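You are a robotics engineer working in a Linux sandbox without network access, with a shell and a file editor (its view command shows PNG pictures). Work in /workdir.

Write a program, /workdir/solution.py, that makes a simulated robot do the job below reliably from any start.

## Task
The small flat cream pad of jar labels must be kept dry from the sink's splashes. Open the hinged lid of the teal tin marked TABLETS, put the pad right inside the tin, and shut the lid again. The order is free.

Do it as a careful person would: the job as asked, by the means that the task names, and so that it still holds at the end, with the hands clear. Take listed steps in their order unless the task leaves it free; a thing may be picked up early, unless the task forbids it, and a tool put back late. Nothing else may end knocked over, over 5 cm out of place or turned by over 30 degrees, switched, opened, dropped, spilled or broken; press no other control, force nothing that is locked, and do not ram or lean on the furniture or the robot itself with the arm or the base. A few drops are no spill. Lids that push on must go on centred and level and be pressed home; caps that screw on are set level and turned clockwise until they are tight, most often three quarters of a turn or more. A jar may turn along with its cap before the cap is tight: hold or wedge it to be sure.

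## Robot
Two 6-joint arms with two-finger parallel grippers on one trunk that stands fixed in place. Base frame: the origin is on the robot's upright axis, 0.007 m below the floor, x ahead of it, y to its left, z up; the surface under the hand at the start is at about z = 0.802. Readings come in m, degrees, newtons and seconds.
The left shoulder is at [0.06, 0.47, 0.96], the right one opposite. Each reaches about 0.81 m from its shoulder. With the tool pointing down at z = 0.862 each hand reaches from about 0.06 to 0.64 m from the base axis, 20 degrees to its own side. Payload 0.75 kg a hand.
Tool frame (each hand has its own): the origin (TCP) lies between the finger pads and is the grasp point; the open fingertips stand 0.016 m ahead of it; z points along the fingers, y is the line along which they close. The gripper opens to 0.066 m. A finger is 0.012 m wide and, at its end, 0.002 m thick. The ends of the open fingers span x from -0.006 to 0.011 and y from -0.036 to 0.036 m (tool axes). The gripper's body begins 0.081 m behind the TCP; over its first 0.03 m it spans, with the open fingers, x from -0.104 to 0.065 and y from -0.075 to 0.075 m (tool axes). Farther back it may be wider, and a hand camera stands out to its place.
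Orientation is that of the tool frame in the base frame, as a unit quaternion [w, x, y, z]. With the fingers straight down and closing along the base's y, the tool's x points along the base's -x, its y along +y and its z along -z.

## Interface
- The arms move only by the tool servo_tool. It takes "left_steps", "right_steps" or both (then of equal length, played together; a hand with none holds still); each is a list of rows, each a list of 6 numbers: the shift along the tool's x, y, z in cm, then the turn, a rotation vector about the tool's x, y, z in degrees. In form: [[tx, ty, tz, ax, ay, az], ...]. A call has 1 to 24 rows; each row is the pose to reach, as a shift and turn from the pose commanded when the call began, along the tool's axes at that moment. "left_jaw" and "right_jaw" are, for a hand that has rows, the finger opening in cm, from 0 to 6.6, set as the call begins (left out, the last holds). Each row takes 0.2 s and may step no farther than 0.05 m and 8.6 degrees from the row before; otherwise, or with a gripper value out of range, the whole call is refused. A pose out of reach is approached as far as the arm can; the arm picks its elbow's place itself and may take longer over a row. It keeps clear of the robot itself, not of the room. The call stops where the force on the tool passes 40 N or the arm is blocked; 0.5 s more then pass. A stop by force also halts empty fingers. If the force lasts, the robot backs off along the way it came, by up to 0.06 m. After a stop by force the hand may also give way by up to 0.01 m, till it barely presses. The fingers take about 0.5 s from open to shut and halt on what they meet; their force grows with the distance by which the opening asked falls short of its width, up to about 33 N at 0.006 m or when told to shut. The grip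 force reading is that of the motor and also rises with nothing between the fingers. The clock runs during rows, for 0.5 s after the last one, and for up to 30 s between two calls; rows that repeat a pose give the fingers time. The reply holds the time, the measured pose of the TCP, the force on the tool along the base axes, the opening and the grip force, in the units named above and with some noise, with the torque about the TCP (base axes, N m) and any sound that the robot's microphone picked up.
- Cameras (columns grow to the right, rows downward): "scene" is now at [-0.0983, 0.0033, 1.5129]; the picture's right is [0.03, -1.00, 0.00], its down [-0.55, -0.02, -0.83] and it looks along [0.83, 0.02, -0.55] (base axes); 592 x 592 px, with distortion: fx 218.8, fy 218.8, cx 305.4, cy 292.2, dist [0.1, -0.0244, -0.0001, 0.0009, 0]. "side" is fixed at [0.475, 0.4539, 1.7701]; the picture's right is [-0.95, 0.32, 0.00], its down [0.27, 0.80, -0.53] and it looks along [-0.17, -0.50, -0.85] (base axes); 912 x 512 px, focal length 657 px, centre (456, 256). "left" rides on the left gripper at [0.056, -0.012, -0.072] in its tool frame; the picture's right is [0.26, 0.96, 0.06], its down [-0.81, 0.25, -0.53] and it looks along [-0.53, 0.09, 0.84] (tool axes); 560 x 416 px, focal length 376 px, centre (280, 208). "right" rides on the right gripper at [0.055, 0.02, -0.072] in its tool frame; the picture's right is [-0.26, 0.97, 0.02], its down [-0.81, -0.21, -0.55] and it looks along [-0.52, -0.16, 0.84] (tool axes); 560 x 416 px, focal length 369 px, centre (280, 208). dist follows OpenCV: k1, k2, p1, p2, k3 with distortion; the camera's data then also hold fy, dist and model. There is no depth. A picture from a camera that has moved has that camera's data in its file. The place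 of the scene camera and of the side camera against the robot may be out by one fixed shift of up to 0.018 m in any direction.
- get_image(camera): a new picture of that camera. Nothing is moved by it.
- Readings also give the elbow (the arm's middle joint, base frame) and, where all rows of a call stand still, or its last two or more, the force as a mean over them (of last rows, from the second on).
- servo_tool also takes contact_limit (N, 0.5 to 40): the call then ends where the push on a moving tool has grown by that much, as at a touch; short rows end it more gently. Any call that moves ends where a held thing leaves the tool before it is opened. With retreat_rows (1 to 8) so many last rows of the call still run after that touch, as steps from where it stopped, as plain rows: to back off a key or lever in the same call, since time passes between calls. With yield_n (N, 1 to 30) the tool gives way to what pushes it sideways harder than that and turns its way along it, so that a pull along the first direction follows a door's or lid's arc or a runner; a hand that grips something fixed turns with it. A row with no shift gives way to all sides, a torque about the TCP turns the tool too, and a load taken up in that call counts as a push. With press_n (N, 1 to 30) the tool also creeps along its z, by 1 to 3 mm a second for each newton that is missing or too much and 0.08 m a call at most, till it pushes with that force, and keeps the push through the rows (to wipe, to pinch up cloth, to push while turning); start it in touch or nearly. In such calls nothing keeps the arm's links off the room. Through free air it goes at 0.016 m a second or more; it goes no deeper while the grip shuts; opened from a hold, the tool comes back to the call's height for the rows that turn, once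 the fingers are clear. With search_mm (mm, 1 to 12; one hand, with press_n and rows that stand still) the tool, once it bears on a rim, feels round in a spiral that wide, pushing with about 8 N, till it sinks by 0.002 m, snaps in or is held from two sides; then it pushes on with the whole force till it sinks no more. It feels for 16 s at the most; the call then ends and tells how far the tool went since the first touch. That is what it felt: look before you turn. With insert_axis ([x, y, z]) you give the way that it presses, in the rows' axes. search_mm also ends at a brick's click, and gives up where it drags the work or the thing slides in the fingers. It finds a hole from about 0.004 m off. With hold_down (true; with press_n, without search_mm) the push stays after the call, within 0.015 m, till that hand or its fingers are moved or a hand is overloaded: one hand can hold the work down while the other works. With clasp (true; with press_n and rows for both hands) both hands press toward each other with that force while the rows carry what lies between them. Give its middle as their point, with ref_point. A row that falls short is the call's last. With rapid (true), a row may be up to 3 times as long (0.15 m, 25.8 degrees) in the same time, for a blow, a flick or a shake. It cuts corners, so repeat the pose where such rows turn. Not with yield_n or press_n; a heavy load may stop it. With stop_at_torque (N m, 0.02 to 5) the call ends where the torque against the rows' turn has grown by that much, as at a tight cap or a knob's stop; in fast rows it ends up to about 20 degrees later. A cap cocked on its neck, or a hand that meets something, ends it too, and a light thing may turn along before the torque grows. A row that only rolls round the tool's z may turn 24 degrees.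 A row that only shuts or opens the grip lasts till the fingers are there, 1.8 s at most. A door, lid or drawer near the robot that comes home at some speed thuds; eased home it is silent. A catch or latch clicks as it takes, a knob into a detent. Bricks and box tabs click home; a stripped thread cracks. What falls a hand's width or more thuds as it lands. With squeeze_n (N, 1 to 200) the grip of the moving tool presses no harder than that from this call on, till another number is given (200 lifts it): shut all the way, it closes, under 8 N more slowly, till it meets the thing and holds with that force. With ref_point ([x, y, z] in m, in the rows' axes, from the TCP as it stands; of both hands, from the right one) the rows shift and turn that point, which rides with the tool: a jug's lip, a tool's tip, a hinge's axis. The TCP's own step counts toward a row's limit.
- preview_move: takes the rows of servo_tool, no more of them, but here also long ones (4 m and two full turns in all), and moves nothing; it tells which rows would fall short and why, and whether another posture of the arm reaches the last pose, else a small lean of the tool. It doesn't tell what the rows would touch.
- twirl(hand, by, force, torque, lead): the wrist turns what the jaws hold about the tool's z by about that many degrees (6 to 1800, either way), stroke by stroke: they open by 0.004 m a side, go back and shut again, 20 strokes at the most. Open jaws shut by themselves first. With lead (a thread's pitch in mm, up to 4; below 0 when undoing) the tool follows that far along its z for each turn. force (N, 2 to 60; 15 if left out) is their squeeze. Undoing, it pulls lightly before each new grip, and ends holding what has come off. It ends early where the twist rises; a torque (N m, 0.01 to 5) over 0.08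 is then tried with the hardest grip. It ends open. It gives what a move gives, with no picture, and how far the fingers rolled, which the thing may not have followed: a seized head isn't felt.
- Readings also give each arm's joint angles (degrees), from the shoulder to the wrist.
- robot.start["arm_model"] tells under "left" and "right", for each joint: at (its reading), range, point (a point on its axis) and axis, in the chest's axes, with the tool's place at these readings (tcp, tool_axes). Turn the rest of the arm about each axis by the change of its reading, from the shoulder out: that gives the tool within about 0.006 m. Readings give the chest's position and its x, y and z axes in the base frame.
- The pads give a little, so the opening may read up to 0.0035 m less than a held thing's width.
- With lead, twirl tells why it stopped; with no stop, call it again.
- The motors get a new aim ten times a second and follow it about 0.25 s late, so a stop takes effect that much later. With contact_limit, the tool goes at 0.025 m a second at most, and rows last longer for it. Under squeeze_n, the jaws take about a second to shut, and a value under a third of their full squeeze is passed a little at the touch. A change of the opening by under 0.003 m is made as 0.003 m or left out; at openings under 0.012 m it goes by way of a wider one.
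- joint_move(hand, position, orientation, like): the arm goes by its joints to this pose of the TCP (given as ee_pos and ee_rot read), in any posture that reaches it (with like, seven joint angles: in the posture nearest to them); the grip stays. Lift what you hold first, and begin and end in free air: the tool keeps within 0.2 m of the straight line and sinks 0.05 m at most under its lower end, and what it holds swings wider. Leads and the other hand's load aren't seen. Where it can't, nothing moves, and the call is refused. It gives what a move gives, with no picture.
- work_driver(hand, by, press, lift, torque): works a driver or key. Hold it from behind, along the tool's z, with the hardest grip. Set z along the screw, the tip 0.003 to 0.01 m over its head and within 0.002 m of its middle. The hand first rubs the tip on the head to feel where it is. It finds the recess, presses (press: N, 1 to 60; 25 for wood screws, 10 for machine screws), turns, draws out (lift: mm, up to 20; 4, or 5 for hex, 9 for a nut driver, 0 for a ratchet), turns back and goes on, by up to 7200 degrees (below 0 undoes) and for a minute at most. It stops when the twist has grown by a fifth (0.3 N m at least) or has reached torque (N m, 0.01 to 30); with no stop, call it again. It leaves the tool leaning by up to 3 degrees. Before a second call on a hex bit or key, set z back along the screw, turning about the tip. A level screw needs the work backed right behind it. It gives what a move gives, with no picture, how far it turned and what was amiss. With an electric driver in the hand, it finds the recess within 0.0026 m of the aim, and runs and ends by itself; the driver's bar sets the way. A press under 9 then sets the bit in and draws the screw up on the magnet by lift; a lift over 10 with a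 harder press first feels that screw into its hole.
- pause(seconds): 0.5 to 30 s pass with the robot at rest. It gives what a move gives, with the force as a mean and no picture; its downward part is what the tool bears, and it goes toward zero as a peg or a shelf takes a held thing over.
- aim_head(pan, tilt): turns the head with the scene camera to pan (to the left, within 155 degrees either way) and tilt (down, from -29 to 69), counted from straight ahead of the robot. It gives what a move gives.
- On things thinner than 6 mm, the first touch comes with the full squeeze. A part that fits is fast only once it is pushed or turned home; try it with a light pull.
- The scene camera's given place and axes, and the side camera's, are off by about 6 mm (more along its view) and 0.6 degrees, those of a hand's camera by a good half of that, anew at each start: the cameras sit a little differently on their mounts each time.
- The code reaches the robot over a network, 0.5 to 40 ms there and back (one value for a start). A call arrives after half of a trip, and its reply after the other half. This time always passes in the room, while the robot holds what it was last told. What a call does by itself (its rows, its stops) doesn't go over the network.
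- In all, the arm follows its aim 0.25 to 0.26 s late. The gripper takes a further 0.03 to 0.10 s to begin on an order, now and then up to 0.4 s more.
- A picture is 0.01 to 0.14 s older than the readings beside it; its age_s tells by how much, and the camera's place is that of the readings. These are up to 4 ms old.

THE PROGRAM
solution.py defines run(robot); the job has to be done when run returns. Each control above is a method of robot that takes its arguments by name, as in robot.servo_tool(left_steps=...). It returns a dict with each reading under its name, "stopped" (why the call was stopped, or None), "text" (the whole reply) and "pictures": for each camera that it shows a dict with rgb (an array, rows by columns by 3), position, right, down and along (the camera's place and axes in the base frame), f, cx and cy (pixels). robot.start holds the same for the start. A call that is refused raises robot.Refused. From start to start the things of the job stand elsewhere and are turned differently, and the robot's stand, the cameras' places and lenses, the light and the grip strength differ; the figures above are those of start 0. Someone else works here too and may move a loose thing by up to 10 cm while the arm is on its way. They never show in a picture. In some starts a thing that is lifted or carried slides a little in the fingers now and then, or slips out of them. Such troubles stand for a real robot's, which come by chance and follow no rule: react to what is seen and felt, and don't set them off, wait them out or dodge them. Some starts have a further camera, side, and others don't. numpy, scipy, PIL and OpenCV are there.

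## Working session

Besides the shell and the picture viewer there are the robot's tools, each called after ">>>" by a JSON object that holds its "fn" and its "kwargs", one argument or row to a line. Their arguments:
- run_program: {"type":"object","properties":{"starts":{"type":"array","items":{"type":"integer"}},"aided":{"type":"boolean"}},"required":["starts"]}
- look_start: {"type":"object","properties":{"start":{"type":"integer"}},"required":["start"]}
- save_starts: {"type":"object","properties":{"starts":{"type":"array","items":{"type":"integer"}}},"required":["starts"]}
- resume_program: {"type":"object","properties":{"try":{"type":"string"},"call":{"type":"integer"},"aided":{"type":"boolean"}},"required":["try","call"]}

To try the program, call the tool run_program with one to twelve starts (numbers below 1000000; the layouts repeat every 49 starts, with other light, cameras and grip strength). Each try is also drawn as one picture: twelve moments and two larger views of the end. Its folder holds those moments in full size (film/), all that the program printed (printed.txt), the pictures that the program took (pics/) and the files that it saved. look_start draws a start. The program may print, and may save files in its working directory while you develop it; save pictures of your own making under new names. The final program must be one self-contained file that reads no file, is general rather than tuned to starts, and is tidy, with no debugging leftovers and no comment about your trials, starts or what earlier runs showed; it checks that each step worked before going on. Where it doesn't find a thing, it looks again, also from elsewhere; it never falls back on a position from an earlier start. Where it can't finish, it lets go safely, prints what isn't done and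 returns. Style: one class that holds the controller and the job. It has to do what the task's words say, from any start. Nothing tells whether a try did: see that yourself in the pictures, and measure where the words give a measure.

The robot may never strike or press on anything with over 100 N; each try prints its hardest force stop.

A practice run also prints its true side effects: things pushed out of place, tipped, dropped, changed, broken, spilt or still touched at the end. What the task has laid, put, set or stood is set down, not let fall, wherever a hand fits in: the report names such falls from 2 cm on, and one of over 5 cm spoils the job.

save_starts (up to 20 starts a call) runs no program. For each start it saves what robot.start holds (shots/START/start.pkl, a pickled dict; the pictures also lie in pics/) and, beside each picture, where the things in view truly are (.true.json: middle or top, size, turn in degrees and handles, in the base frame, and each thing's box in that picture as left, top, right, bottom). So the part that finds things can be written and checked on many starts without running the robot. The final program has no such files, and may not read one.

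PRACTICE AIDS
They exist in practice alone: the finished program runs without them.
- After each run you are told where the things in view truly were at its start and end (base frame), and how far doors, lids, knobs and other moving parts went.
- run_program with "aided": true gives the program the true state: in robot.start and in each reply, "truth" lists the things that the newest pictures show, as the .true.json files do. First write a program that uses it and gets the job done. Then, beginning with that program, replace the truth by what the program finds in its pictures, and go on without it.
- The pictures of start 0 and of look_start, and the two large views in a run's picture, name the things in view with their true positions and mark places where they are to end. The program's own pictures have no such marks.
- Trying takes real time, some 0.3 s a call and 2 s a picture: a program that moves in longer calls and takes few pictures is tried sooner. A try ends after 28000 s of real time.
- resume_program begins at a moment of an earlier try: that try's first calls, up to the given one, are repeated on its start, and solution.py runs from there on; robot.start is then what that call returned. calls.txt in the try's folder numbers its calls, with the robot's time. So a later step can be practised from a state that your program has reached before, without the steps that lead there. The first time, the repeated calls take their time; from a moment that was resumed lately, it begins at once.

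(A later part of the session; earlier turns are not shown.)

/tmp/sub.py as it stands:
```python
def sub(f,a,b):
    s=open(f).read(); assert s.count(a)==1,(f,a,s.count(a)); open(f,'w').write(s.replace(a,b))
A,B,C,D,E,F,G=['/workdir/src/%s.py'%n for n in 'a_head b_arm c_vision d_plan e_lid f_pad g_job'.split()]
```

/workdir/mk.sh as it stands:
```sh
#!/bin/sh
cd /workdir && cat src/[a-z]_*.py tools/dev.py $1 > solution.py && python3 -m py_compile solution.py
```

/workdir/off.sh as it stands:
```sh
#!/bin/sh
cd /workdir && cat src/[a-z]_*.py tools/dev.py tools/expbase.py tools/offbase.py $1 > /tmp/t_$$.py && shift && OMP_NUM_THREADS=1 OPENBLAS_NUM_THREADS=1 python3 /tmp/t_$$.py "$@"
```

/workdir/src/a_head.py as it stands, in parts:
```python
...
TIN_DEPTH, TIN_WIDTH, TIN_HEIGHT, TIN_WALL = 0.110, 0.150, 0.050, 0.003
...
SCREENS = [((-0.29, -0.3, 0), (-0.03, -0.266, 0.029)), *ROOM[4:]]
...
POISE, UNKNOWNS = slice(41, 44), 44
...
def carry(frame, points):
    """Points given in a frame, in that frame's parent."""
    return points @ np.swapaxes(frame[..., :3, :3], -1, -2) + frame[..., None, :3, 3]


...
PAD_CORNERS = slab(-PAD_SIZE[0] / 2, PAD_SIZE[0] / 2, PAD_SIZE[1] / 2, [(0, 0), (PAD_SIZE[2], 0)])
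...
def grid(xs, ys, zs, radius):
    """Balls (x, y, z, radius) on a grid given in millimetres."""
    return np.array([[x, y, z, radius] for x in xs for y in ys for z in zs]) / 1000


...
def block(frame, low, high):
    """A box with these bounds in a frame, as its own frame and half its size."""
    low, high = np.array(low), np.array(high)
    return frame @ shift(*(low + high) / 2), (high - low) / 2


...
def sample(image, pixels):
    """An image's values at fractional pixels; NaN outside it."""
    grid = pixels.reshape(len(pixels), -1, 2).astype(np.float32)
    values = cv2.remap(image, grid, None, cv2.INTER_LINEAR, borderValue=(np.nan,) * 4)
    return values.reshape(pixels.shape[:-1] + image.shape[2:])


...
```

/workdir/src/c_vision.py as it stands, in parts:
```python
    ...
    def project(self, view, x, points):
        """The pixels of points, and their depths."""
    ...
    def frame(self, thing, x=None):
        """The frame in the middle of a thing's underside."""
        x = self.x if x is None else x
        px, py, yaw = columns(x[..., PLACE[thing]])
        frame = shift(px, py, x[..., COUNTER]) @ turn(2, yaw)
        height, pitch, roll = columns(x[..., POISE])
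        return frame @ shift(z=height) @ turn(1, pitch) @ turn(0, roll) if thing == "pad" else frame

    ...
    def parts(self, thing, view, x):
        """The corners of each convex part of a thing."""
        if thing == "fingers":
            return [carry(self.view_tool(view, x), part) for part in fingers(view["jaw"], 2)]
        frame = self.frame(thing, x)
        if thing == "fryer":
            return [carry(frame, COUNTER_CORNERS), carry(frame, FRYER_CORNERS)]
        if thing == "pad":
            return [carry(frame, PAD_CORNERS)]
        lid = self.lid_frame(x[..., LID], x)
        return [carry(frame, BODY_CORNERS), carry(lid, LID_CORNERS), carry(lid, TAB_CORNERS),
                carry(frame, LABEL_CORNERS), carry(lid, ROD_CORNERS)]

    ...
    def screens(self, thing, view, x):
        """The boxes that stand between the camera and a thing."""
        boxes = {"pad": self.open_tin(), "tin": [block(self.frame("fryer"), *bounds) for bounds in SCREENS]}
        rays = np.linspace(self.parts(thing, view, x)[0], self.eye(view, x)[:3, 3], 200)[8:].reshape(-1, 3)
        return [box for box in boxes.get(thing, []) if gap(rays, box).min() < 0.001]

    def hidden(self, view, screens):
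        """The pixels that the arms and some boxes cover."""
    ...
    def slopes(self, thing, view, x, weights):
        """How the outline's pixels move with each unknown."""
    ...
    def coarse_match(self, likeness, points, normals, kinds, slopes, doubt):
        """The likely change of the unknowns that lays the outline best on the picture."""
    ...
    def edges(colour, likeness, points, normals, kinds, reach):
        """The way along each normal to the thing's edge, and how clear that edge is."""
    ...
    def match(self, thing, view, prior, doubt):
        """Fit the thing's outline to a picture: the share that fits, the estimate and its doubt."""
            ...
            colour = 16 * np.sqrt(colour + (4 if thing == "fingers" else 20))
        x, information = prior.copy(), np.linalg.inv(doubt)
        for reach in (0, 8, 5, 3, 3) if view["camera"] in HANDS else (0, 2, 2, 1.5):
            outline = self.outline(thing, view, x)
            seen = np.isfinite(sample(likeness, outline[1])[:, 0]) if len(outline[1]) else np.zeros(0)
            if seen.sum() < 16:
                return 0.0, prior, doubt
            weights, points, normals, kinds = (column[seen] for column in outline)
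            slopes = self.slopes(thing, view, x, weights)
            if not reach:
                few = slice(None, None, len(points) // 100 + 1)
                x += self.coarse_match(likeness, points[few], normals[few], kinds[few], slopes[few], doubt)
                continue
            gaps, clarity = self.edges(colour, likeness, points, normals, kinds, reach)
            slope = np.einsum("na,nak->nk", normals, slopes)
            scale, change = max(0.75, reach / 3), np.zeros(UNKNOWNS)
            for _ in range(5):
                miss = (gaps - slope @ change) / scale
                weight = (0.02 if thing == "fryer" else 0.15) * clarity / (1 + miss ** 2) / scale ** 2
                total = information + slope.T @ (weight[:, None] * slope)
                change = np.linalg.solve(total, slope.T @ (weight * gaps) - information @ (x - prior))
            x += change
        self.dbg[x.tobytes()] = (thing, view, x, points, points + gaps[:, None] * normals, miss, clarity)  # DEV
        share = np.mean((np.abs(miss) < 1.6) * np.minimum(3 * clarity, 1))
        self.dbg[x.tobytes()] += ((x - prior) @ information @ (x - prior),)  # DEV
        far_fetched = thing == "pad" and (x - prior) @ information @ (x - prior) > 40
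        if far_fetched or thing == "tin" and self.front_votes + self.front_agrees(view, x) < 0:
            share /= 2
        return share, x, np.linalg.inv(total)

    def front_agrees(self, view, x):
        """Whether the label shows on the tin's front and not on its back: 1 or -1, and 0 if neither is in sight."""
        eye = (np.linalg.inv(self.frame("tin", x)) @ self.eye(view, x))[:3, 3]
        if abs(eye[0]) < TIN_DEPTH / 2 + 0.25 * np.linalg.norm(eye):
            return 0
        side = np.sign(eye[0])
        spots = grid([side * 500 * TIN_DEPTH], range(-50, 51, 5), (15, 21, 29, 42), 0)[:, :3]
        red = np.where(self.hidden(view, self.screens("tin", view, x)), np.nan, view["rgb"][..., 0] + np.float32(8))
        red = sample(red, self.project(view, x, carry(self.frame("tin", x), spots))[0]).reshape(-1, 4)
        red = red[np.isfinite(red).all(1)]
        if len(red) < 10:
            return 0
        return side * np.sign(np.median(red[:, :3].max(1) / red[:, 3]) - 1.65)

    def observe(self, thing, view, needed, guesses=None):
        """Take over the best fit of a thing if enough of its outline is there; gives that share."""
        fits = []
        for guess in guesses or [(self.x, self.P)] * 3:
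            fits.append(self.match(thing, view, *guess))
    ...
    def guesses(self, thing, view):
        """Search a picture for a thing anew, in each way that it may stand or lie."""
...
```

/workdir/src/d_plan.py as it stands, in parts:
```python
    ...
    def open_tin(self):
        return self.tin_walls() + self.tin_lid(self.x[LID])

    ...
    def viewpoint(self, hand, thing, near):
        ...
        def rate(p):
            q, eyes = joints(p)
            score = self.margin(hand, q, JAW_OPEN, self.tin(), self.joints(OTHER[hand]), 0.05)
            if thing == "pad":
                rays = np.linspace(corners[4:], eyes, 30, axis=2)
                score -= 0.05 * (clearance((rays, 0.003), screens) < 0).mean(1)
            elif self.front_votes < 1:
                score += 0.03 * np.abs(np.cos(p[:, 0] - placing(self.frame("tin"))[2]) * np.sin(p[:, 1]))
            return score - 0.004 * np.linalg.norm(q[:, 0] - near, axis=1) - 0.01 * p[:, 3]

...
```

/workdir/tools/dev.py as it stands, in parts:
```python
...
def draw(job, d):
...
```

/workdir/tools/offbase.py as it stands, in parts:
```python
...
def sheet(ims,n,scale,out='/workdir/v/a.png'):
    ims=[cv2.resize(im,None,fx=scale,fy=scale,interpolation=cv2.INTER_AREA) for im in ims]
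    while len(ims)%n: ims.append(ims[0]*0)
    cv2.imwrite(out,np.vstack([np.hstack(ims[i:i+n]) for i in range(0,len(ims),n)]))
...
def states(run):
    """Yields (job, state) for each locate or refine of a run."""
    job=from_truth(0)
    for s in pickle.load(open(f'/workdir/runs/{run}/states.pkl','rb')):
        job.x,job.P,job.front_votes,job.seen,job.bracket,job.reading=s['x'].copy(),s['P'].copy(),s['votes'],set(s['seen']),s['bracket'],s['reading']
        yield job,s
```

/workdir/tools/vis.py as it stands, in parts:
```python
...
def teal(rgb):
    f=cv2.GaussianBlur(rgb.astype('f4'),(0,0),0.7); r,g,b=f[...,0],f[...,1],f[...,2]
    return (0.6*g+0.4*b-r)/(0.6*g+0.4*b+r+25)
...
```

```bash
cd /workdir && cp -r src tools/src_057 && python3 - <<'E'
exec(open('/tmp/sub.py').read())
sub(C,"""            return [carry(frame, PAD_CORNERS)]""","""            return [carry(frame, PAD_CORNERS[4:])]""")
sub(D,"np.linspace(corners[4:], eyes","np.linspace(corners, eyes")
sub(C,"""            slopes = self.slopes(thing, view, x, weights)
            if not reach:
                few = slice(None, None, len(points) // 100 + 1)
                x += self.coarse_match(likeness, points[few], normals[few], kinds[few], slopes[few], doubt)
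                continue
            gaps, clarity = self.edges(colour, likeness, points, normals, kinds, reach)
            slope = np.einsum("na,nak->nk", normals, slopes)
            scale, change = max(0.75, reach / 3), np.zeros(UNKNOWNS)
            for _ in range(5):
                miss = (gaps - slope @ change) / scale
                weight = (0.02 if thing == "fryer" else 0.15) * clarity / (1 + miss ** 2) / scale ** 2
                total = information + slope.T @ (weight[:, None] * slope)
                change = np.linalg.solve(total, slope.T @ (weight * gaps) - information @ (x - prior))
            x += change
        self.dbg[x.tobytes()] = (thing, view, x, points, points + gaps[:, None] * normals, miss, clarity)  # DEV
        share = np.mean((np.abs(miss) < 1.6) * np.minimum(3 * clarity, 1))
        self.dbg[x.tobytes()] += ((x - prior) @ information @ (x - prior),)  # DEV
        far_fetched = thing == "pad" and (x - prior) @ information @ (x - prior) > 40
        if far_fetched or thing == "tin" and self.front_votes + self.front_agrees(view, x) < 0:
            share /= 2
        return share, x, np.linalg.inv(total)
""","""            slopes = self.slopes(thing, view, x, weights)
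            places = self.pad_edges(view, x, weights, points, normals) if thing == "pad" else points[None]
            if not reach:
                few = np.arange(0, len(points), len(points) // 100 + 1)
                x += self.coarse_match(likeness, places[np.arange(len(few)) % len(places), few],
                                       normals[few], kinds[few], slopes[few], doubt)
                continue
            gaps, clarity = np.stack([self.edges(colour, likeness, at, normals, kinds, reach) for at in places], 1)
            slope = np.einsum("na,nak->nk", normals, slopes)
            scale, change = max(0.75, reach / 3), np.zeros(UNKNOWNS)
            for _ in range(5):
                miss = (gaps - slope @ change) / scale
                weight = (0.02 if thing == "fryer" else 0.15) * clarity / (1 + miss ** 2) / scale ** 2
                weight *= np.arange(len(places))[:, None] == weight.argmax(0)
                total = information + slope.T @ (weight.sum(0)[:, None] * slope)
                change = np.linalg.solve(total, slope.T @ (weight * gaps).sum(0) - information @ (x - prior))
            x += change
        self.dbg[x.tobytes()] = (thing, view, x, points, (places + gaps[..., None] * normals).reshape(-1, 2), miss.ravel(), clarity.ravel())  # DEV
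        share = ((np.abs(miss) < 1.6) * np.minimum(3 * clarity, 1)).max(0).mean()
        self.dbg[x.tobytes()] += ((x - prior) @ information @ (x - prior),)  # DEV
        if (thing == "pad" and ((x - prior) @ information @ (x - prior) > 40 or not self.pad_is_cream(view, x))
                or thing == "tin" and self.front_votes + self.front_agrees(view, x) < 0):
            share /= 2
        return share, x, np.linalg.inv(total)

    def pad_edges(self, view, x, weights, points, normals):
        \"\"\"Where the pad may seem to end: at the edge of its top or, if its side is lit, at its foot.\"\"\"
        foot = self.project(view, x, weights @ carry(self.frame("pad", x), PAD_CORNERS[:4]))[0]
        return np.array([points, points + normals * ((foot - points) * normals).sum(1, keepdims=True).clip(0)])

    def colours(self, thing, view, x, spots):
        \"\"\"The picture's colours at spots given in a thing's frame; NaN where they are hidden.\"\"\"
        image = np.float32(view["rgb"])
        image[self.hidden(view, self.screens(thing, view, x))] = np.nan
        return sample(image, self.project(view, x, carry(self.frame(thing, x), spots[:, :3]))[0])

    def pad_is_cream(self, view, x):
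        \"\"\"Whether most of what shows of the pad's top is evenly light, and not teal.\"\"\"
        colours = self.colours("pad", view, x, grid(range(-30, 31, 6), range(-18, 19, 6), (6,), 0))
        red, green, _ = colours[np.isfinite(colours[:, 0])].T
        return len(red) > 0 and np.mean(red > np.maximum(max(70, 0.5 * red.max()), 0.8 * green)) > 0.7
""")
sub(C,"""        spots = grid([side * 500 * TIN_DEPTH], range(-50, 51, 5), (15, 21, 29, 42), 0)[:, :3]
        red = np.where(self.hidden(view, self.screens("tin", view, x)), np.nan, view["rgb"][..., 0] + np.float32(8))
        red = sample(red, self.project(view, x, carry(self.frame("tin", x), spots))[0]).reshape(-1, 4)
""","""        spots = grid([side * 500 * TIN_DEPTH], range(-50, 51, 5), (15, 21, 29, 42), 0)
        red = self.colours("tin", view, x, spots)[:, 0].reshape(-1, 4) + 8
""")
E
cat > /tmp/pi.py <<'E'
T,Fa=[],[]
for run in sys.argv[1:]:
    for job,s in states(run):
        v=s['view']
        if v['camera']=='scene' or 'pad' not in job.seen: continue
        if s['thing']!='pad' and (s['n']%3 or s['how']!='locate'): continue
        t=s['truth']['pad of jar labels']['centre']
        for k,g in enumerate([(job.x,job.P)]+(list(job.guesses('pad',v)) if s['how']=='locate' else [])):
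            share,x,_=job.match('pad',v,*g)
            F=job.frame('pad',x); err=np.linalg.norm(F[:3,3]-t)
            if k==0 and (s['thing']=='pad' or share>.3): T.append('%s:%d%s %.2f S%.0f'%(run[9:],s['n'],'*'*(s['thing']=='pad'),share,(x-job.x)@np.linalg.inv(job.P)@(x-job.x)))
            elif err>.02 and share>.72: Fa.append('%s:%d/%d %.2f'%(run[9:],s['n'],k,share))
print(len(T),'T',', '.join(t for t in T if float(t.split()[1])<.9 or float(t.split()[2][1:])>5)); print('F',', '.join(Fa))
E
(./off.sh /tmp/pi.py 057_start0 057_start2 057_start38 > /tmp/o1.txt 2>&1 &); ./off.sh /tmp/pi.py 057_start9 057_start14 057_start42 > /tmp/o2.txt; sleep 15; cat /tmp/o1.txt /tmp/o2.txt
```

```text
35 T 2:120 0.77 S0, 2:141 0.86 S0, 2:217* 0.89 S0, 38:10* 0.71 S0, 38:20* 1.00 S12, 38:23* 0.43 S2, 38:35* 1.00 S8, 38:72* 0.50 S0, 38:99* 0.50 S3
F 2:123/1 1.00, 38:47/2 0.77, 38:114/6 0.82
38 T 9:246 0.56 S4, 9:249* 0.58 S23, 14:123 0.78 S0, 42:199* 0.72 S0, 42:251* 0.00 S0, 42:255 0.89 S1
F 9:6/4 0.90, 9:75/4 0.73, 9:204/4 0.75, 14:165/4 0.74, 42:249/7 0.89, 42:255/7 0.74
```

```bash
cd /workdir && cat > /tmp/sv.py <<'E'
ims=[]
for a in sys.argv[2:]:
    run,ns=a.split(':'); ns=[int(n) for n in ns.split(',')]
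    for job,s in states(run):
        if s['n'] in ns:
            ns.remove(s['n']); share,x,_=job.match(sys.argv[1],s['view'],job.x,job.P); d=job.dbg.get(x.tobytes())
            im=draw(job,d) if d else s['view']['rgb'][:,:,::-1].copy(); cv2.putText(im,'%s %d %.2f'%(run,s['n'],share),(4,16),0,.6,(0,255,255),1); ims.append(im)
sheet(ims,3,.75)
E
./off.sh /tmp/sv.py pad 057_start38:10,72,99 057_start9:249 057_start42:199,251
```

```text
(no output)
```

View /workdir/v/a.png

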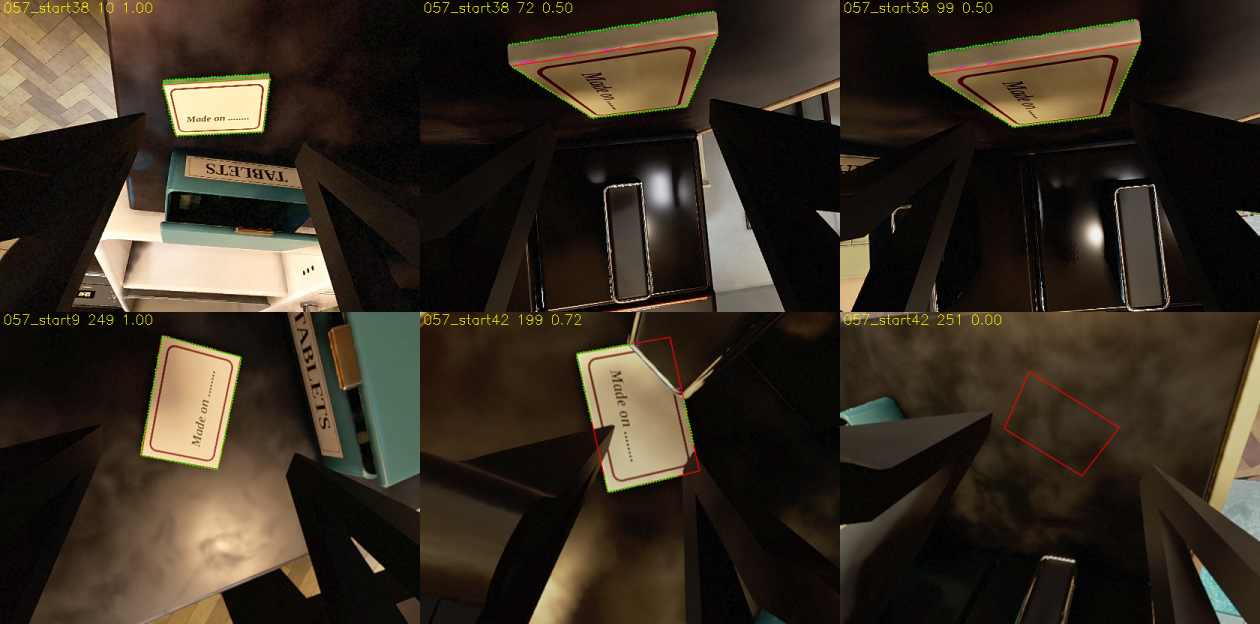

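```bash
cd /workdir && python3 - <<'E'
exec(open('/tmp/sub.py').read())
sub(C,"np.mean(red > np.maximum(max(70, 0.5 * red.max()), 0.8 * green)) > 0.7","np.mean(red > np.maximum(max(40, 0.25 * red.max()), 0.8 * green)) > 0.8")
sub(C,"is evenly light, and not teal","is light, and not teal")
sub(C,"""        boxes = {"pad": self.open_tin(), "tin": [block(self.frame("fryer"), *bounds) for bounds in SCREENS]}
""","""        fixed = [block(self.frame("fryer"), *bounds) for bounds in SCREENS]
        boxes = {"pad": fixed + self.open_tin(), "tin": fixed}
""")
E
(./off.sh /tmp/pi.py 057_start0 057_start2 057_start38 > /tmp/o1.txt 2>&1 &); ./off.sh /tmp/pi.py 057_start9 057_start14 057_start42 > /tmp/o2.txt; sleep 15; cat /tmp/o1.txt /tmp/o2.txt
```

```text
35 T 2:120 0.77 S0, 2:141 0.86 S0, 38:10* 0.71 S0, 38:20* 1.00 S12, 38:23* 0.43 S2, 38:35* 1.00 S8
F 0:21/6 0.83, 2:123/1 1.00, 38:47/2 0.77, 38:90/6 0.92, 38:114/6 0.82
38 T 9:246 0.56 S4, 9:249* 0.58 S23, 42:251* 0.00 S0, 42:255 0.89 S1
F 9:6/4 0.90, 9:75/2 0.85, 9:75/4 0.73, 9:204/4 0.77, 14:165/4 0.74, 42:249/7 0.87, 42:253/7 0.73
```

```bash
cd /workdir && cat > /tmp/sv2.py <<'E'
ims=[]
for a in sys.argv[1:]:
    run,n,k=a.split(':')
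    for job,s in states(run):
        if s['n']==int(n) and s['how']=='locate':
            best=None
            for _ in range(3):
                g=([(job.x,job.P)]+list(job.guesses('pad',s['view'])))[int(k)]
                r=job.match('pad',s['view'],*g)
                if best is None or r[0]>best[0]: best=r
            share,x,_=best; d=job.dbg.get(x.tobytes())
            im=draw(job,d) if d else s['view']['rgb'][:,:,::-1].copy(); cv2.putText(im,'%s %.2f'%(a,share),(4,16),0,.6,(0,255,255),1); ims.append(im)
sheet(ims,3,.7)
E
./off.sh /tmp/sv2.py 057_start0:21:6 057_start2:123:1 057_start38:90:6 057_start9:75:2 057_start9:6:4 057_start9:246:0
```

```text
(no output)
```

View /workdir/v/a.png

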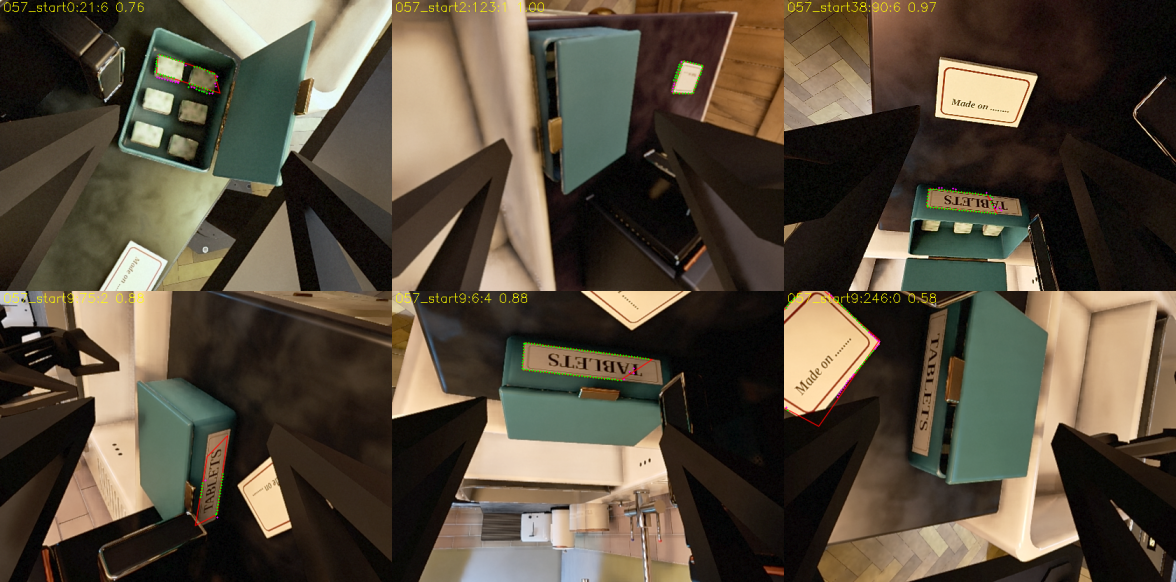

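```bash
cd /workdir && python3 - <<'E'
exec(open('/tmp/sub.py').read())
sub(C,'''    def pad_is_cream(self, view, x):
        """Whether most of what shows of the pad's top is light, and not teal."""
''','''    def pad_is_likely(self, view, x):
        """Whether the pad's top is light and not teal. Raised and seen aslant, it may be a label or tablets."""
        eye = (np.linalg.inv(self.frame("pad", x)) @ self.eye(view, x))[:3, 3]
        if x[POISE][0] > 0.002 and eye[2] < 0.55 * np.linalg.norm(eye):
            return False
''')
sub(C,"self.pad_is_cream(","self.pad_is_likely(")
E
(./off.sh /tmp/pi.py 057_start0 057_start2 057_start38 > /tmp/o1.txt 2>&1 &); ./off.sh /tmp/pi.py 057_start9 057_start14 057_start42 > /tmp/o2.txt; sleep 15; cat /tmp/o1.txt /tmp/o2.txt; ./mk.sh; sed -n 1,16p runs/057_start42/fits.txt | cut -c1-140
```

```text
35 T 2:120 0.77 S0, 2:141 0.86 S0, 38:10* 0.71 S0, 38:20* 1.00 S12, 38:23* 0.43 S2, 38:35* 1.00 S8
F 2:123/1 1.00, 38:114/6 0.82
38 T 9:246 0.56 S4, 9:249* 0.58 S23, 42:251* 0.00 S0, 42:255 0.45 S1
F 42:249/7 0.87, 42:253/7 0.73
0 fingers/left [0.49, 0.49, 0.49] mount [-2.7 -3.4 -3. ] S2
1 fingers/right [0.98] mount [-1.4 -0.6 -1.5] S0
4 fryer/scene [0.61, 0.62] at 0.627 0.189 3 z0 0.908 lid 0.0 S2
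4 tin/scene [0.86, 0.86, 0.58] at 0.509 0.046 -157 z0 0.906 lid -0.5 S6
4 pad/scene [1.0] at 0.536 0.267 64 z0 0.906 lid -0.5 poise [-0.  0.  0.] S0
6 tin/left [0.88] at 0.514 0.042 -155 z0 0.904 lid 0.0 rel [ 7. -4. 20.] S4
8 pad/left [1.0] at 0.539 0.263 64 z0 0.906 lid 0.2 poise [ 0. -0.  0.] rel [-1. -0. -7.] S3
8 inside False [164. 240.   6.]
8 release the catch right [-89, -49] (array([ 0.0908, -0.1726,  0.1268,  0.0015,  0.    ]), array([-0.0342,  1.6548,  1.0479, -0.5139,  0.02
8 TROUBLE no hand can release the catch
11 fryer/scene [0.61, 0.61, 0.61] at 0.630 0.186 4 z0 0.906 lid 0.2 S0
11 fryer/scene [0.62, 0.61] at 0.633 0.182 3 z0 0.905 lid 0.2 S4
11 tin/scene [0.84, 0.84, 0.84] at 0.513 0.040 -156 z0 0.906 lid -0.1 S1
11 pad/scene [1.0] at 0.538 0.262 63 z0 0.906 lid -0.1 poise [ 0. -0.  0.] S0
13 tin/left [0.88] at 0.514 0.038 -156 z0 0.906 lid 0.2 rel [-2. -3.  3.] S1
15 pad/left [1.0] at 0.538 0.262 63 z0 0.906 lid 0.2 poise [ 0. -0.  0.] rel [-1.  0. -4.] S1
```

>>> {"fn": "run_program", "kwargs": {
  "starts": [99,101,102,103,104,105,106,108,109,110,160,113],
  "aided": true
}}

```text
start 99: the program ran to its end; ended at 518 s after 324 calls; force stops 0; side effects: none; picture: runs/058_start99/film.png
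truly, at the start (base frame, m): tablets tin lid middle [0.448, -0.07, 0.958], turned to -0.0 degrees (shut 0.0, open 100.0); pad of jar labels middle [0.53, 0.151, 0.907], turned -88.0 degrees; tablets tin middle [0.448, -0.071, 0.929], turned 123.0 degrees; left fryer dial middle [0.66, 0.159, 1.151], turned to 0.0 degrees (shut 0.0, open 240.0); right fryer dial middle [0.647, -0.016, 1.151], turned to 0.0 degrees (shut 0.0, open 240.0)
truly, at the end (base frame, m): tablets tin lid middle [0.465, -0.066, 0.958], turned to -0.0 degrees (shut 0.0, open 100.0); pad of jar labels middle [0.454, -0.055, 0.926], turned -84.0 degrees; tablets tin middle [0.464, -0.066, 0.929], turned 114.0 degrees
truly, parts that move: tablets tin lid turns from 0 (shut) to 100 (open) degrees: -0 at the start, -0 to 98.7 on the way, -0 at the end; left fryer dial turns from 0 (shut) to 240 (open) degrees: 0 at the start, 0 to 0 on the way, 0 at the end; right fryer dial turns from 0 (shut) to 240 (open) degrees: 0 at the start, 0 to 0 on the way, 0 at the end; right fryer drawer slides from 0 (shut) to 200 (open) mm: 0 at the start, 0 to 0 on the way, 0 at the end; left fryer drawer slides from 0 (shut) to 200 (open) mm: 0 at the start, 0 to 0 on the way, 0 at the end; hot tap turns from 0 (shut) to 80 (open) degrees: 0 at the start, 0 to 0 on the way, 0 at the end; dishwasher door turns from 0 (shut) to 88 (open) degrees: -0 at the start, -0 to -0 on the way, -0 at the end
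Trouble: the pad isn't where it was seen.

start 101: the program ran to its end; ended at 334 s after 207 calls; force stops 1, the hardest at 40 N; side effects: none; picture: runs/058_start101/film.png
truly, at the start (base frame, m): tablets tin lid middle [0.468, -0.055, 0.972], turned to 9.2 degrees (shut 0.0, open 100.0); pad of jar labels middle [0.48, 0.232, 0.912], turned 6.0 degrees; tablets tin middle [0.468, -0.055, 0.934], turned -19.0 degrees; dishwasher tablet middle [0.417, -0.062, 0.921], turned 76.0 degrees; dishwasher tablet middle [0.461, -0.079, 0.921], turned 76.0 degrees; left fryer dial middle [0.654, 0.207, 1.157], turned to 0.0 degrees (shut 0.0, open 240.0); right fryer dial middle [0.657, 0.032, 1.157], turned to 0.0 degrees (shut 0.0, open 240.0)
truly, at the end (base frame, m): tablets tin lid middle [0.449, -0.049, 0.963], turned to -0.0 degrees (shut 0.0, open 100.0); pad of jar labels middle [0.447, -0.05, 0.931], turned 75.0 degrees; tablets tin middle [0.45, -0.048, 0.934], turned -12.0 degrees
truly, parts that move: tablets tin lid turns from 0 (shut) to 100 (open) degrees: 9.2 at the start, -0 to 97.9 on the way, -0 at the end; left fryer dial turns from 0 (shut) to 240 (open) degrees: 0 at the start, 0 to 0 on the way, 0 at the end; right fryer dial turns from 0 (shut) to 240 (open) degrees: 0 at the start, 0 to 0 on the way, 0 at the end; right fryer drawer slides from 0 (shut) to 200 (open) mm: 0 at the start, 0 to 0 on the way, 0 at the end; left fryer drawer slides from 0 (shut) to 200 (open) mm: 0 at the start, 0 to 0 on the way, 0 at the end; dishwasher door turns from 0 (shut) to 88 (open) degrees: -0 at the start, -0 to -0 on the way, -0 at the end
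Trouble: the pad isn't between the fingers.

start 102: the program ran to its end; ended at 571 s after 393 calls; force stops 1, the hardest at 40 N; side effects: none; picture: runs/058_start102/film.png
truly, at the start (base frame, m): tablets tin lid middle [0.51, -0.037, 0.962], turned to -0.0 degrees (shut 0.0, open 100.0); pad of jar labels middle [0.471, 0.234, 0.911], turned 108.0 degrees; tablets tin middle [0.511, -0.038, 0.933], turned -103.0 degrees; right fryer dial middle [0.624, 0.049, 1.156], turned to 0.0 degrees (shut 0.0, open 240.0); left fryer dial middle [0.626, 0.224, 1.156], turned to 0.0 degrees (shut 0.0, open 240.0)
truly, at the end (base frame, m): tablets tin lid middle [0.501, -0.034, 0.962], turned to -0.0 degrees (shut 0.0, open 100.0); pad of jar labels middle [0.504, -0.035, 0.93], turned 165.0 degrees; tablets tin middle [0.501, -0.034, 0.933], turned -104.0 degrees; left fryer dial middle [0.626, 0.224, 1.156], turned to 0.0 degrees (shut 0.0, open 240.0)
truly, parts that move: tablets tin lid turns from 0 (shut) to 100 (open) degrees: -0 at the start, -0 to 97.5 on the way, -0 at the end; right fryer dial turns from 0 (shut) to 240 (open) degrees: 0 at the start, 0 to 0 on the way, 0 at the end; left fryer dial turns from 0 (shut) to 240 (open) degrees: 0 at the start, 0 to 0 on the way, 0 at the end; right fryer drawer slides from 0 (shut) to 200 (open) mm: 0 at the start, 0 to 0 on the way, -0 at the end; left fryer drawer slides from 0 (shut) to 200 (open) mm: 0 at the start, 0 to 0 on the way, 0 at the end; hot tap turns from 0 (shut) to 80 (open) degrees: 0 at the start, 0 to 0 on the way, 0 at the end
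Trouble: the tin isn't where it was seen.

start 103: the program ran to its end; ended at 677 s after 304 calls; force stops 0; side effects: none; picture: runs/058_start103/film.png
truly, at the start (base frame, m): tablets tin lid middle [0.488, -0.15, 0.987], turned to 14.1 degrees (shut 0.0, open 100.0); pad of jar labels middle [0.5, 0.191, 0.922], turned -69.0 degrees; tablets tin middle [0.49, -0.15, 0.944], turned 91.0 degrees; dishwasher tablet middle [0.466, -0.15, 0.931], turned -174.0 degrees; dishwasher tablet middle [0.514, -0.149, 0.931], turned -175.0 degrees
truly, at the end (base frame, m): tablets tin lid middle [0.488, -0.145, 0.973], turned to -0.0 degrees (shut 0.0, open 100.0); pad of jar labels middle [0.485, -0.138, 0.941], turned -84.0 degrees; tablets tin middle [0.488, -0.145, 0.944], turned 90.0 degrees; dishwasher tablet middle [0.463, -0.146, 0.931], turned -174.0 degrees
truly, parts that move: tablets tin lid turns from 0 (shut) to 100 (open) degrees: 14.1 at the start, -0 to 100 on the way, -0 at the end; right fryer dial turns from 0 (shut) to 240 (open) degrees: 0 at the start, 0 to 0 on the way, 0 at the end; right fryer drawer slides from 0 (shut) to 200 (open) mm: 0 at the start, 0 to 0 on the way, 0 at the end; left fryer dial turns from 0 (shut) to 240 (open) degrees: 0 at the start, 0 to 0 on the way, 0 at the end; left fryer drawer slides from 0 (shut) to 200 (open) mm: 0 at the start, 0 to 0 on the way, 0 at the end; dishwasher door turns from 0 (shut) to 88 (open) degrees: -0 at the start, -0 to -0 on the way, -0 at the end
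Trouble: the pad isn't where it was seen.
Trouble: something is in the pad's way.
Trouble: something is in the pad's way.
Trouble: something is in the pad's way.
Trouble: something is in the pad's way.

start 104: the program ran to its end; ended at 355 s after 221 calls; force stops 0; side effects: none; picture: runs/058_start104/film.png
truly, at the start (base frame, m): tablets tin lid middle [0.455, 0.043, 0.961], turned to -0.0 degrees (shut 0.0, open 100.0); pad of jar labels middle [0.489, 0.196, 0.91], turned -87.0 degrees; tablets tin middle [0.454, 0.043, 0.932], turned 111.0 degrees; right fryer dial middle [0.612, 0.129, 1.154], turned to 0.0 degrees (shut 0.0, open 240.0); left fryer dial middle [0.598, 0.304, 1.154], turned to 0.0 degrees (shut 0.0, open 240.0); right fryer drawer middle [0.654, 0.133, 0.984], slid to 0.0 (shut 0.0, open 0.2); left fryer drawer middle [0.64, 0.307, 0.984], slid to 0.0 (shut 0.0, open 0.2)
truly, at the end (base frame, m): tablets tin lid middle [0.447, 0.044, 0.961], turned to -0.0 degrees (shut 0.0, open 100.0); pad of jar labels middle [0.43, 0.049, 0.929], turned -63.0 degrees; tablets tin middle [0.446, 0.043, 0.932], turned 112.0 degrees; left fryer dial middle [0.598, 0.304, 1.154], turned to 0.0 degrees (shut 0.0, open 240.0)
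truly, parts that move: tablets tin lid turns from 0 (shut) to 100 (open) degrees: -0 at the start, -0 to 97.7 on the way, -0 at the end; right fryer dial turns from 0 (shut) to 240 (open) degrees: 0 at the start, 0 to 0 on the way, 0 at the end; left fryer dial turns from 0 (shut) to 240 (open) degrees: 0 at the start, 0 to 0 on the way, 0 at the end; right fryer drawer slides from 0 (shut) to 200 (open) mm: 0 at the start, 0 to 0 on the way, 0 at the end; left fryer drawer slides from 0 (shut) to 200 (open) mm: 0 at the start, 0 to 0 on the way, 0 at the end; dishwasher door turns from 0 (shut) to 88 (open) degrees: -0 at the start, -0 to -0 on the way, -0 at the end
Trouble: no hand can release the catch.

start 105: the program ran to its end; ended at 362 s after 201 calls; force stops 0; side effects: none; picture: runs/058_start105/film.png
truly, at the start (base frame, m): tablets tin lid middle [0.43, -0.068, 0.972], turned to 10.7 degrees (shut 0.0, open 100.0); pad of jar labels middle [0.422, 0.088, 0.911], turned 11.0 degrees; tablets tin middle [0.43, -0.069, 0.933], turned 13.0 degrees; dishwasher tablet middle [0.39, -0.102, 0.919], turned 108.0 degrees; dishwasher tablet middle [0.377, -0.055, 0.919], turned 103.0 degrees; left fryer dial middle [0.631, 0.214, 1.155], turned to 0.0 degrees (shut 0.0, open 240.0); right fryer dial middle [0.634, 0.039, 1.155], turned to 0.0 degrees (shut 0.0, open 240.0)
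truly, at the end (base frame, m): tablets tin lid middle [0.428, -0.062, 0.962], turned to -0.0 degrees (shut 0.0, open 100.0); pad of jar labels middle [0.413, -0.065, 0.93], turned 104.0 degrees; tablets tin middle [0.427, -0.061, 0.933], turned 15.0 degrees
truly, parts that move: tablets tin lid turns from 0 (shut) to 100 (open) degrees: 10.7 at the start, -0 to 97 on the way, -0 at the end; left fryer dial turns from 0 (shut) to 240 (open) degrees: 0 at the start, 0 to 0 on the way, 0 at the end; right fryer dial turns from 0 (shut) to 240 (open) degrees: 0 at the start, 0 to 0 on the way, 0 at the end; right fryer drawer slides from 0 (shut) to 200 (open) mm: 0 at the start, 0 to 0 on the way, 0 at the end; left fryer drawer slides from 0 (shut) to 200 (open) mm: 0 at the start, 0 to 0 on the way, 0 at the end; dishwasher door turns from 0 (shut) to 88 (open) degrees: -0 at the start, -0 to -0 on the way, -0 at the end
Trouble: the tin isn't where it was seen.

start 106: the program ran to its end; ended at 669 s after 377 calls; force stops 0; side effects: none; picture: runs/058_start106/film.png
truly, at the start (base frame, m): tablets tin lid middle [0.517, -0.067, 0.968], turned to -0.0 degrees (shut 0.0, open 100.0); pad of jar labels middle [0.524, 0.116, 0.918], turned -106.0 degrees; tablets tin middle [0.516, -0.066, 0.94], turned 54.0 degrees; right fryer dial middle [0.68, -0.063, 1.162], turned to 0.0 degrees (shut 0.0, open 240.0)
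truly, at the end (base frame, m): tablets tin lid middle [0.508, -0.064, 0.968], turned to -0.0 degrees (shut 0.0, open 100.0); pad of jar labels middle [0.507, -0.046, 0.937], turned -134.0 degrees; tablets tin middle [0.507, -0.064, 0.94], turned 59.0 degrees
truly, parts that move: tablets tin lid turns from 0 (shut) to 100 (open) degrees: -0 at the start, -0 to 99.1 on the way, -0 at the end; right fryer dial turns from 0 (shut) to 240 (open) degrees: 0 at the start, 0 to 0 on the way, 0 at the end; right fryer drawer slides from 0 (shut) to 200 (open) mm: -0 at the start, -0 to -0 on the way, 0 at the end; left fryer dial turns from 0 (shut) to 240 (open) degrees: 0 at the start, 0 to 0 on the way, 0 at the end; left fryer drawer slides from 0 (shut) to 200 (open) mm: 0 at the start, 0 to 0 on the way, 0 at the end; hot tap turns from 0 (shut) to 80 (open) degrees: 0 at the start, 0 to 0 on the way, 0 at the end; dishwasher door turns from 0 (shut) to 88 (open) degrees: -0 at the start, -0 to -0 on the way, -0 at the end
Trouble: something is in the pad's way.

start 108: the program ran to its end; ended at 483 s after 302 calls; force stops 0; side effects: none; picture: runs/058_start108/film.png
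truly, at the start (base frame, m): tablets tin lid middle [0.49, -0.015, 0.959], turned to -0.0 degrees (shut 0.0, open 100.0); pad of jar labels middle [0.391, 0.134, 0.908], turned 28.0 degrees; tablets tin middle [0.49, -0.016, 0.93], turned -176.0 degrees; right fryer dial middle [0.596, 0.067, 1.153], turned to 0.0 degrees (shut 0.0, open 240.0); left fryer dial middle [0.597, 0.242, 1.153], turned to 0.0 degrees (shut 0.0, open 240.0); right fryer drawer middle [0.638, 0.067, 0.982], slid to 0.0 (shut 0.0, open 0.2); left fryer drawer middle [0.639, 0.242, 0.982], slid to 0.0 (shut 0.0, open 0.2)
truly, at the end (base frame, m): tablets tin lid middle [0.479, -0.026, 0.959], turned to -0.0 degrees (shut 0.0, open 100.0); pad of jar labels middle [0.493, -0.03, 0.927], turned -95.0 degrees; tablets tin middle [0.479, -0.027, 0.93], turned 174.0 degrees; left fryer dial middle [0.597, 0.242, 1.153], turned to 0.0 degrees (shut 0.0, open 240.0)
truly, parts that move: tablets tin lid turns from 0 (shut) to 100 (open) degrees: -0 at the start, -0 to 97.2 on the way, -0 at the end; right fryer dial turns from 0 (shut) to 240 (open) degrees: 0 at the start, 0 to 0 on the way, 0 at the end; left fryer dial turns from 0 (shut) to 240 (open) degrees: 0 at the start, 0 to 0 on the way, 0 at the end; right fryer drawer slides from 0 (shut) to 200 (open) mm: 0 at the start, 0 to 0 on the way, 0 at the end; left fryer drawer slides from 0 (shut) to 200 (open) mm: 0 at the start, 0 to 0 on the way, 0 at the end; hot tap turns from 0 (shut) to 80 (open) degrees: 0 at the start, 0 to 0 on the way, 0 at the end; dishwasher door turns from 0 (shut) to 88 (open) degrees: -0 at the start, -0 to -0 on the way, -0 at the end
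Trouble: the left arm found no free way.

start 109: the program ran to its end; ended at 479 s after 288 calls; force stops 0; side effects: none; picture: runs/058_start109/film.png
truly, at the start (base frame, m): tablets tin lid middle [0.446, -0.017, 0.954], turned to -0.0 degrees (shut 0.0, open 100.0); pad of jar labels middle [0.451, 0.171, 0.903], turned -103.0 degrees; tablets tin middle [0.447, -0.018, 0.925], turned -100.0 degrees; right fryer dial middle [0.573, 0.067, 1.148], turned to 0.0 degrees (shut 0.0, open 240.0); left fryer dial middle [0.574, 0.242, 1.148], turned to 0.0 degrees (shut 0.0, open 240.0); right fryer drawer middle [0.615, 0.067, 0.977], slid to -0.0 (shut 0.0, open 0.2); left fryer drawer middle [0.616, 0.242, 0.977], slid to 0.0 (shut 0.0, open 0.2); washing-up bowl middle [0.493, -0.69, 0.864], turned -90.0 degrees; tap spout middle [0.735, -0.549, 1.217], turned to 35.0 degrees (shut -40.0, open 40.0)
truly, at the end (base frame, m): tablets tin lid middle [0.426, -0.016, 0.954], turned to -0.0 degrees (shut 0.0, open 100.0); pad of jar labels middle [0.426, -0.019, 0.922], turned -178.0 degrees; tablets tin middle [0.427, -0.016, 0.925], turned -88.0 degrees; left fryer dial middle [0.574, 0.242, 1.148], turned to 0.0 degrees (shut 0.0, open 240.0)
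truly, parts that move: tablets tin lid turns from 0 (shut) to 100 (open) degrees: -0 at the start, -0 to 93.3 on the way, -0 at the end; right fryer dial turns from 0 (shut) to 240 (open) degrees: 0 at the start, 0 to 0 on the way, 0 at the end; left fryer dial turns from 0 (shut) to 240 (open) degrees: 0 at the start, 0 to 0 on the way, 0 at the end; right fryer drawer slides from 0 (shut) to 200 (open) mm: -0 at the start, -0 to -0 on the way, 0 at the end; left fryer drawer slides from 0 (shut) to 200 (open) mm: 0 at the start, 0 to 0 on the way, 0 at the end; tap spout turns from -40 (shut) to 40 (open) degrees: 35 at the start, 35 to 35 on the way, 35 at the end; hot tap turns from 0 (shut) to 80 (open) degrees: 0 at the start, 0 to 0 on the way, 0 at the end; dishwasher door turns from 0 (shut) to 88 (open) degrees: -0 at the start, -0 to -0 on the way, -0 at the end
Trouble: the pad isn't between the fingers.

start 110: the program ran to its end; ended at 502 s after 317 calls; force stops 0; side effects: none; picture: runs/058_start110/film.png
truly, at the start (base frame, m): tablets tin lid middle [0.463, 0.054, 0.957], turned to 0.0 degrees (shut 0.0, open 100.0); pad of jar labels middle [0.395, 0.199, 0.906], turned -67.0 degrees; tablets tin middle [0.463, 0.053, 0.928], turned -176.0 degrees; right fryer dial middle [0.64, 0.087, 1.15], turned to 0.0 degrees (shut 0.0, open 240.0); left fryer dial middle [0.638, 0.262, 1.15], turned to 0.0 degrees (shut 0.0, open 240.0)
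truly, at the end (base frame, m): tablets tin lid middle [0.419, 0.051, 0.957], turned to 0.0 degrees (shut 0.0, open 100.0); pad of jar labels middle [0.41, 0.046, 0.925], turned -89.0 degrees; tablets tin middle [0.419, 0.05, 0.928], turned -179.0 degrees; left fryer dial middle [0.638, 0.262, 1.15], turned to 0.0 degrees (shut 0.0, open 240.0)
truly, parts that move: tablets tin lid turns from 0 (shut) to 100 (open) degrees: 0 at the start, 0 to 98.1 on the way, 0 at the end; right fryer dial turns from 0 (shut) to 240 (open) degrees: 0 at the start, 0 to 0 on the way, 0 at the end; left fryer dial turns from 0 (shut) to 240 (open) degrees: 0 at the start, 0 to 0 on the way, 0 at the end; left fryer drawer slides from 0 (shut) to 200 (open) mm: 0 at the start, 0 to 0 on the way, 0 at the end; right fryer drawer slides from 0 (shut) to 200 (open) mm: 0 at the start, 0 to 0 on the way, 0 at the end; dishwasher door turns from 0 (shut) to 88 (open) degrees: -0 at the start, -0 to -0 on the way, -0 at the end
Trouble: the pad isn't where it was seen.

start 160: the program ran to its end; ended at 427 s after 273 calls; force stops 0; side effects: none; picture: runs/058_start160/film.png
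truly, at the start (base frame, m): tablets tin lid middle [0.416, -0.039, 0.96], turned to -0.0 degrees (shut 0.0, open 100.0); pad of jar labels middle [0.415, 0.239, 0.91], turned 21.0 degrees; tablets tin middle [0.416, -0.04, 0.932], turned 172.0 degrees; right fryer dial middle [0.632, 0.032, 1.154], turned to 0.0 degrees (shut 0.0, open 240.0); left fryer dial middle [0.647, 0.206, 1.154], turned to 0.0 degrees (shut 0.0, open 240.0); washing-up bowl middle [0.495, -0.717, 0.871], turned -95.0 degrees
truly, at the end (base frame, m): tablets tin lid middle [0.42, -0.046, 0.96], turned to -0.0 degrees (shut 0.0, open 100.0); pad of jar labels middle [0.42, -0.051, 0.929], turned -101.0 degrees; tablets tin middle [0.42, -0.047, 0.932], turned 166.0 degrees
truly, parts that move: tablets tin lid turns from 0 (shut) to 100 (open) degrees: -0 at the start, -0 to 98.6 on the way, -0 at the end; right fryer dial turns from 0 (shut) to 240 (open) degrees: 0 at the start, 0 to 0 on the way, 0 at the end; left fryer dial turns from 0 (shut) to 240 (open) degrees: 0 at the start, 0 to 0 on the way, 0 at the end; right fryer drawer slides from 0 (shut) to 200 (open) mm: 0 at the start, 0 to 0 on the way, 0 at the end; left fryer drawer slides from 0 (shut) to 200 (open) mm: 0 at the start, 0 to 0 on the way, 0 at the end; dishwasher door turns from 0 (shut) to 88 (open) degrees: -0 at the start, -0 to -0 on the way, -0 at the end
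Trouble: the tin isn't where it was seen.

start 113: the program ran to its end; ended at 137 s after 69 calls; force stops 0; side effects: none; picture: runs/058_start113/film.png
truly, at the start (base frame, m): tablets tin lid middle [0.366, -0.022, 0.97], turned to 8.5 degrees (shut 0.0, open 100.0); pad of jar labels middle [0.368, 0.159, 0.91], turned 175.0 degrees; tablets tin middle [0.366, -0.022, 0.932], turned -82.0 degrees; dishwasher tablet middle [0.337, 0.021, 0.919], turned 13.0 degrees; right fryer dial middle [0.56, 0.047, 1.155], turned to 0.0 degrees (shut 0.0, open 240.0); dishwasher tablet middle [0.342, -0.026, 0.919], turned 12.0 degrees; dishwasher tablet middle [0.347, -0.071, 0.919], turned 9.0 degrees; right fryer drawer middle [0.602, 0.049, 0.984], slid to 0.0 (shut 0.0, open 0.2); left fryer drawer middle [0.596, 0.223, 0.984], slid to 0.0 (shut 0.0, open 0.2)
truly, at the end (base frame, m): tablets tin lid middle [0.365, -0.022, 0.961], turned to -0.0 degrees (shut 0.0, open 100.0); pad of jar labels middle [0.37, -0.018, 0.929], turned -173.0 degrees; tablets tin middle [0.366, -0.022, 0.932], turned -82.0 degrees; left fryer dial middle [0.554, 0.222, 1.155], turned to 0.0 degrees (shut 0.0, open 240.0)
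truly, parts that move: tablets tin lid turns from 0 (shut) to 100 (open) degrees: 8.5 at the start, -0 to 98.5 on the way, -0 at the end; right fryer dial turns from 0 (shut) to 240 (open) degrees: 0 at the start, 0 to 0 on the way, 0 at the end; right fryer drawer slides from 0 (shut) to 200 (open) mm: 0 at the start, 0 to 0 on the way, 0 at the end; left fryer drawer slides from 0 (shut) to 200 (open) mm: 0 at the start, 0 to 0 on the way, 0 at the end; left fryer dial turns from 0 (shut) to 240 (open) degrees: 0 at the start, 0 to 0 on the way, 0 at the end; dishwasher door turns from 0 (shut) to 88 (open) degrees: -0 at the start, -0 to -0 on the way, -0 at the end
```

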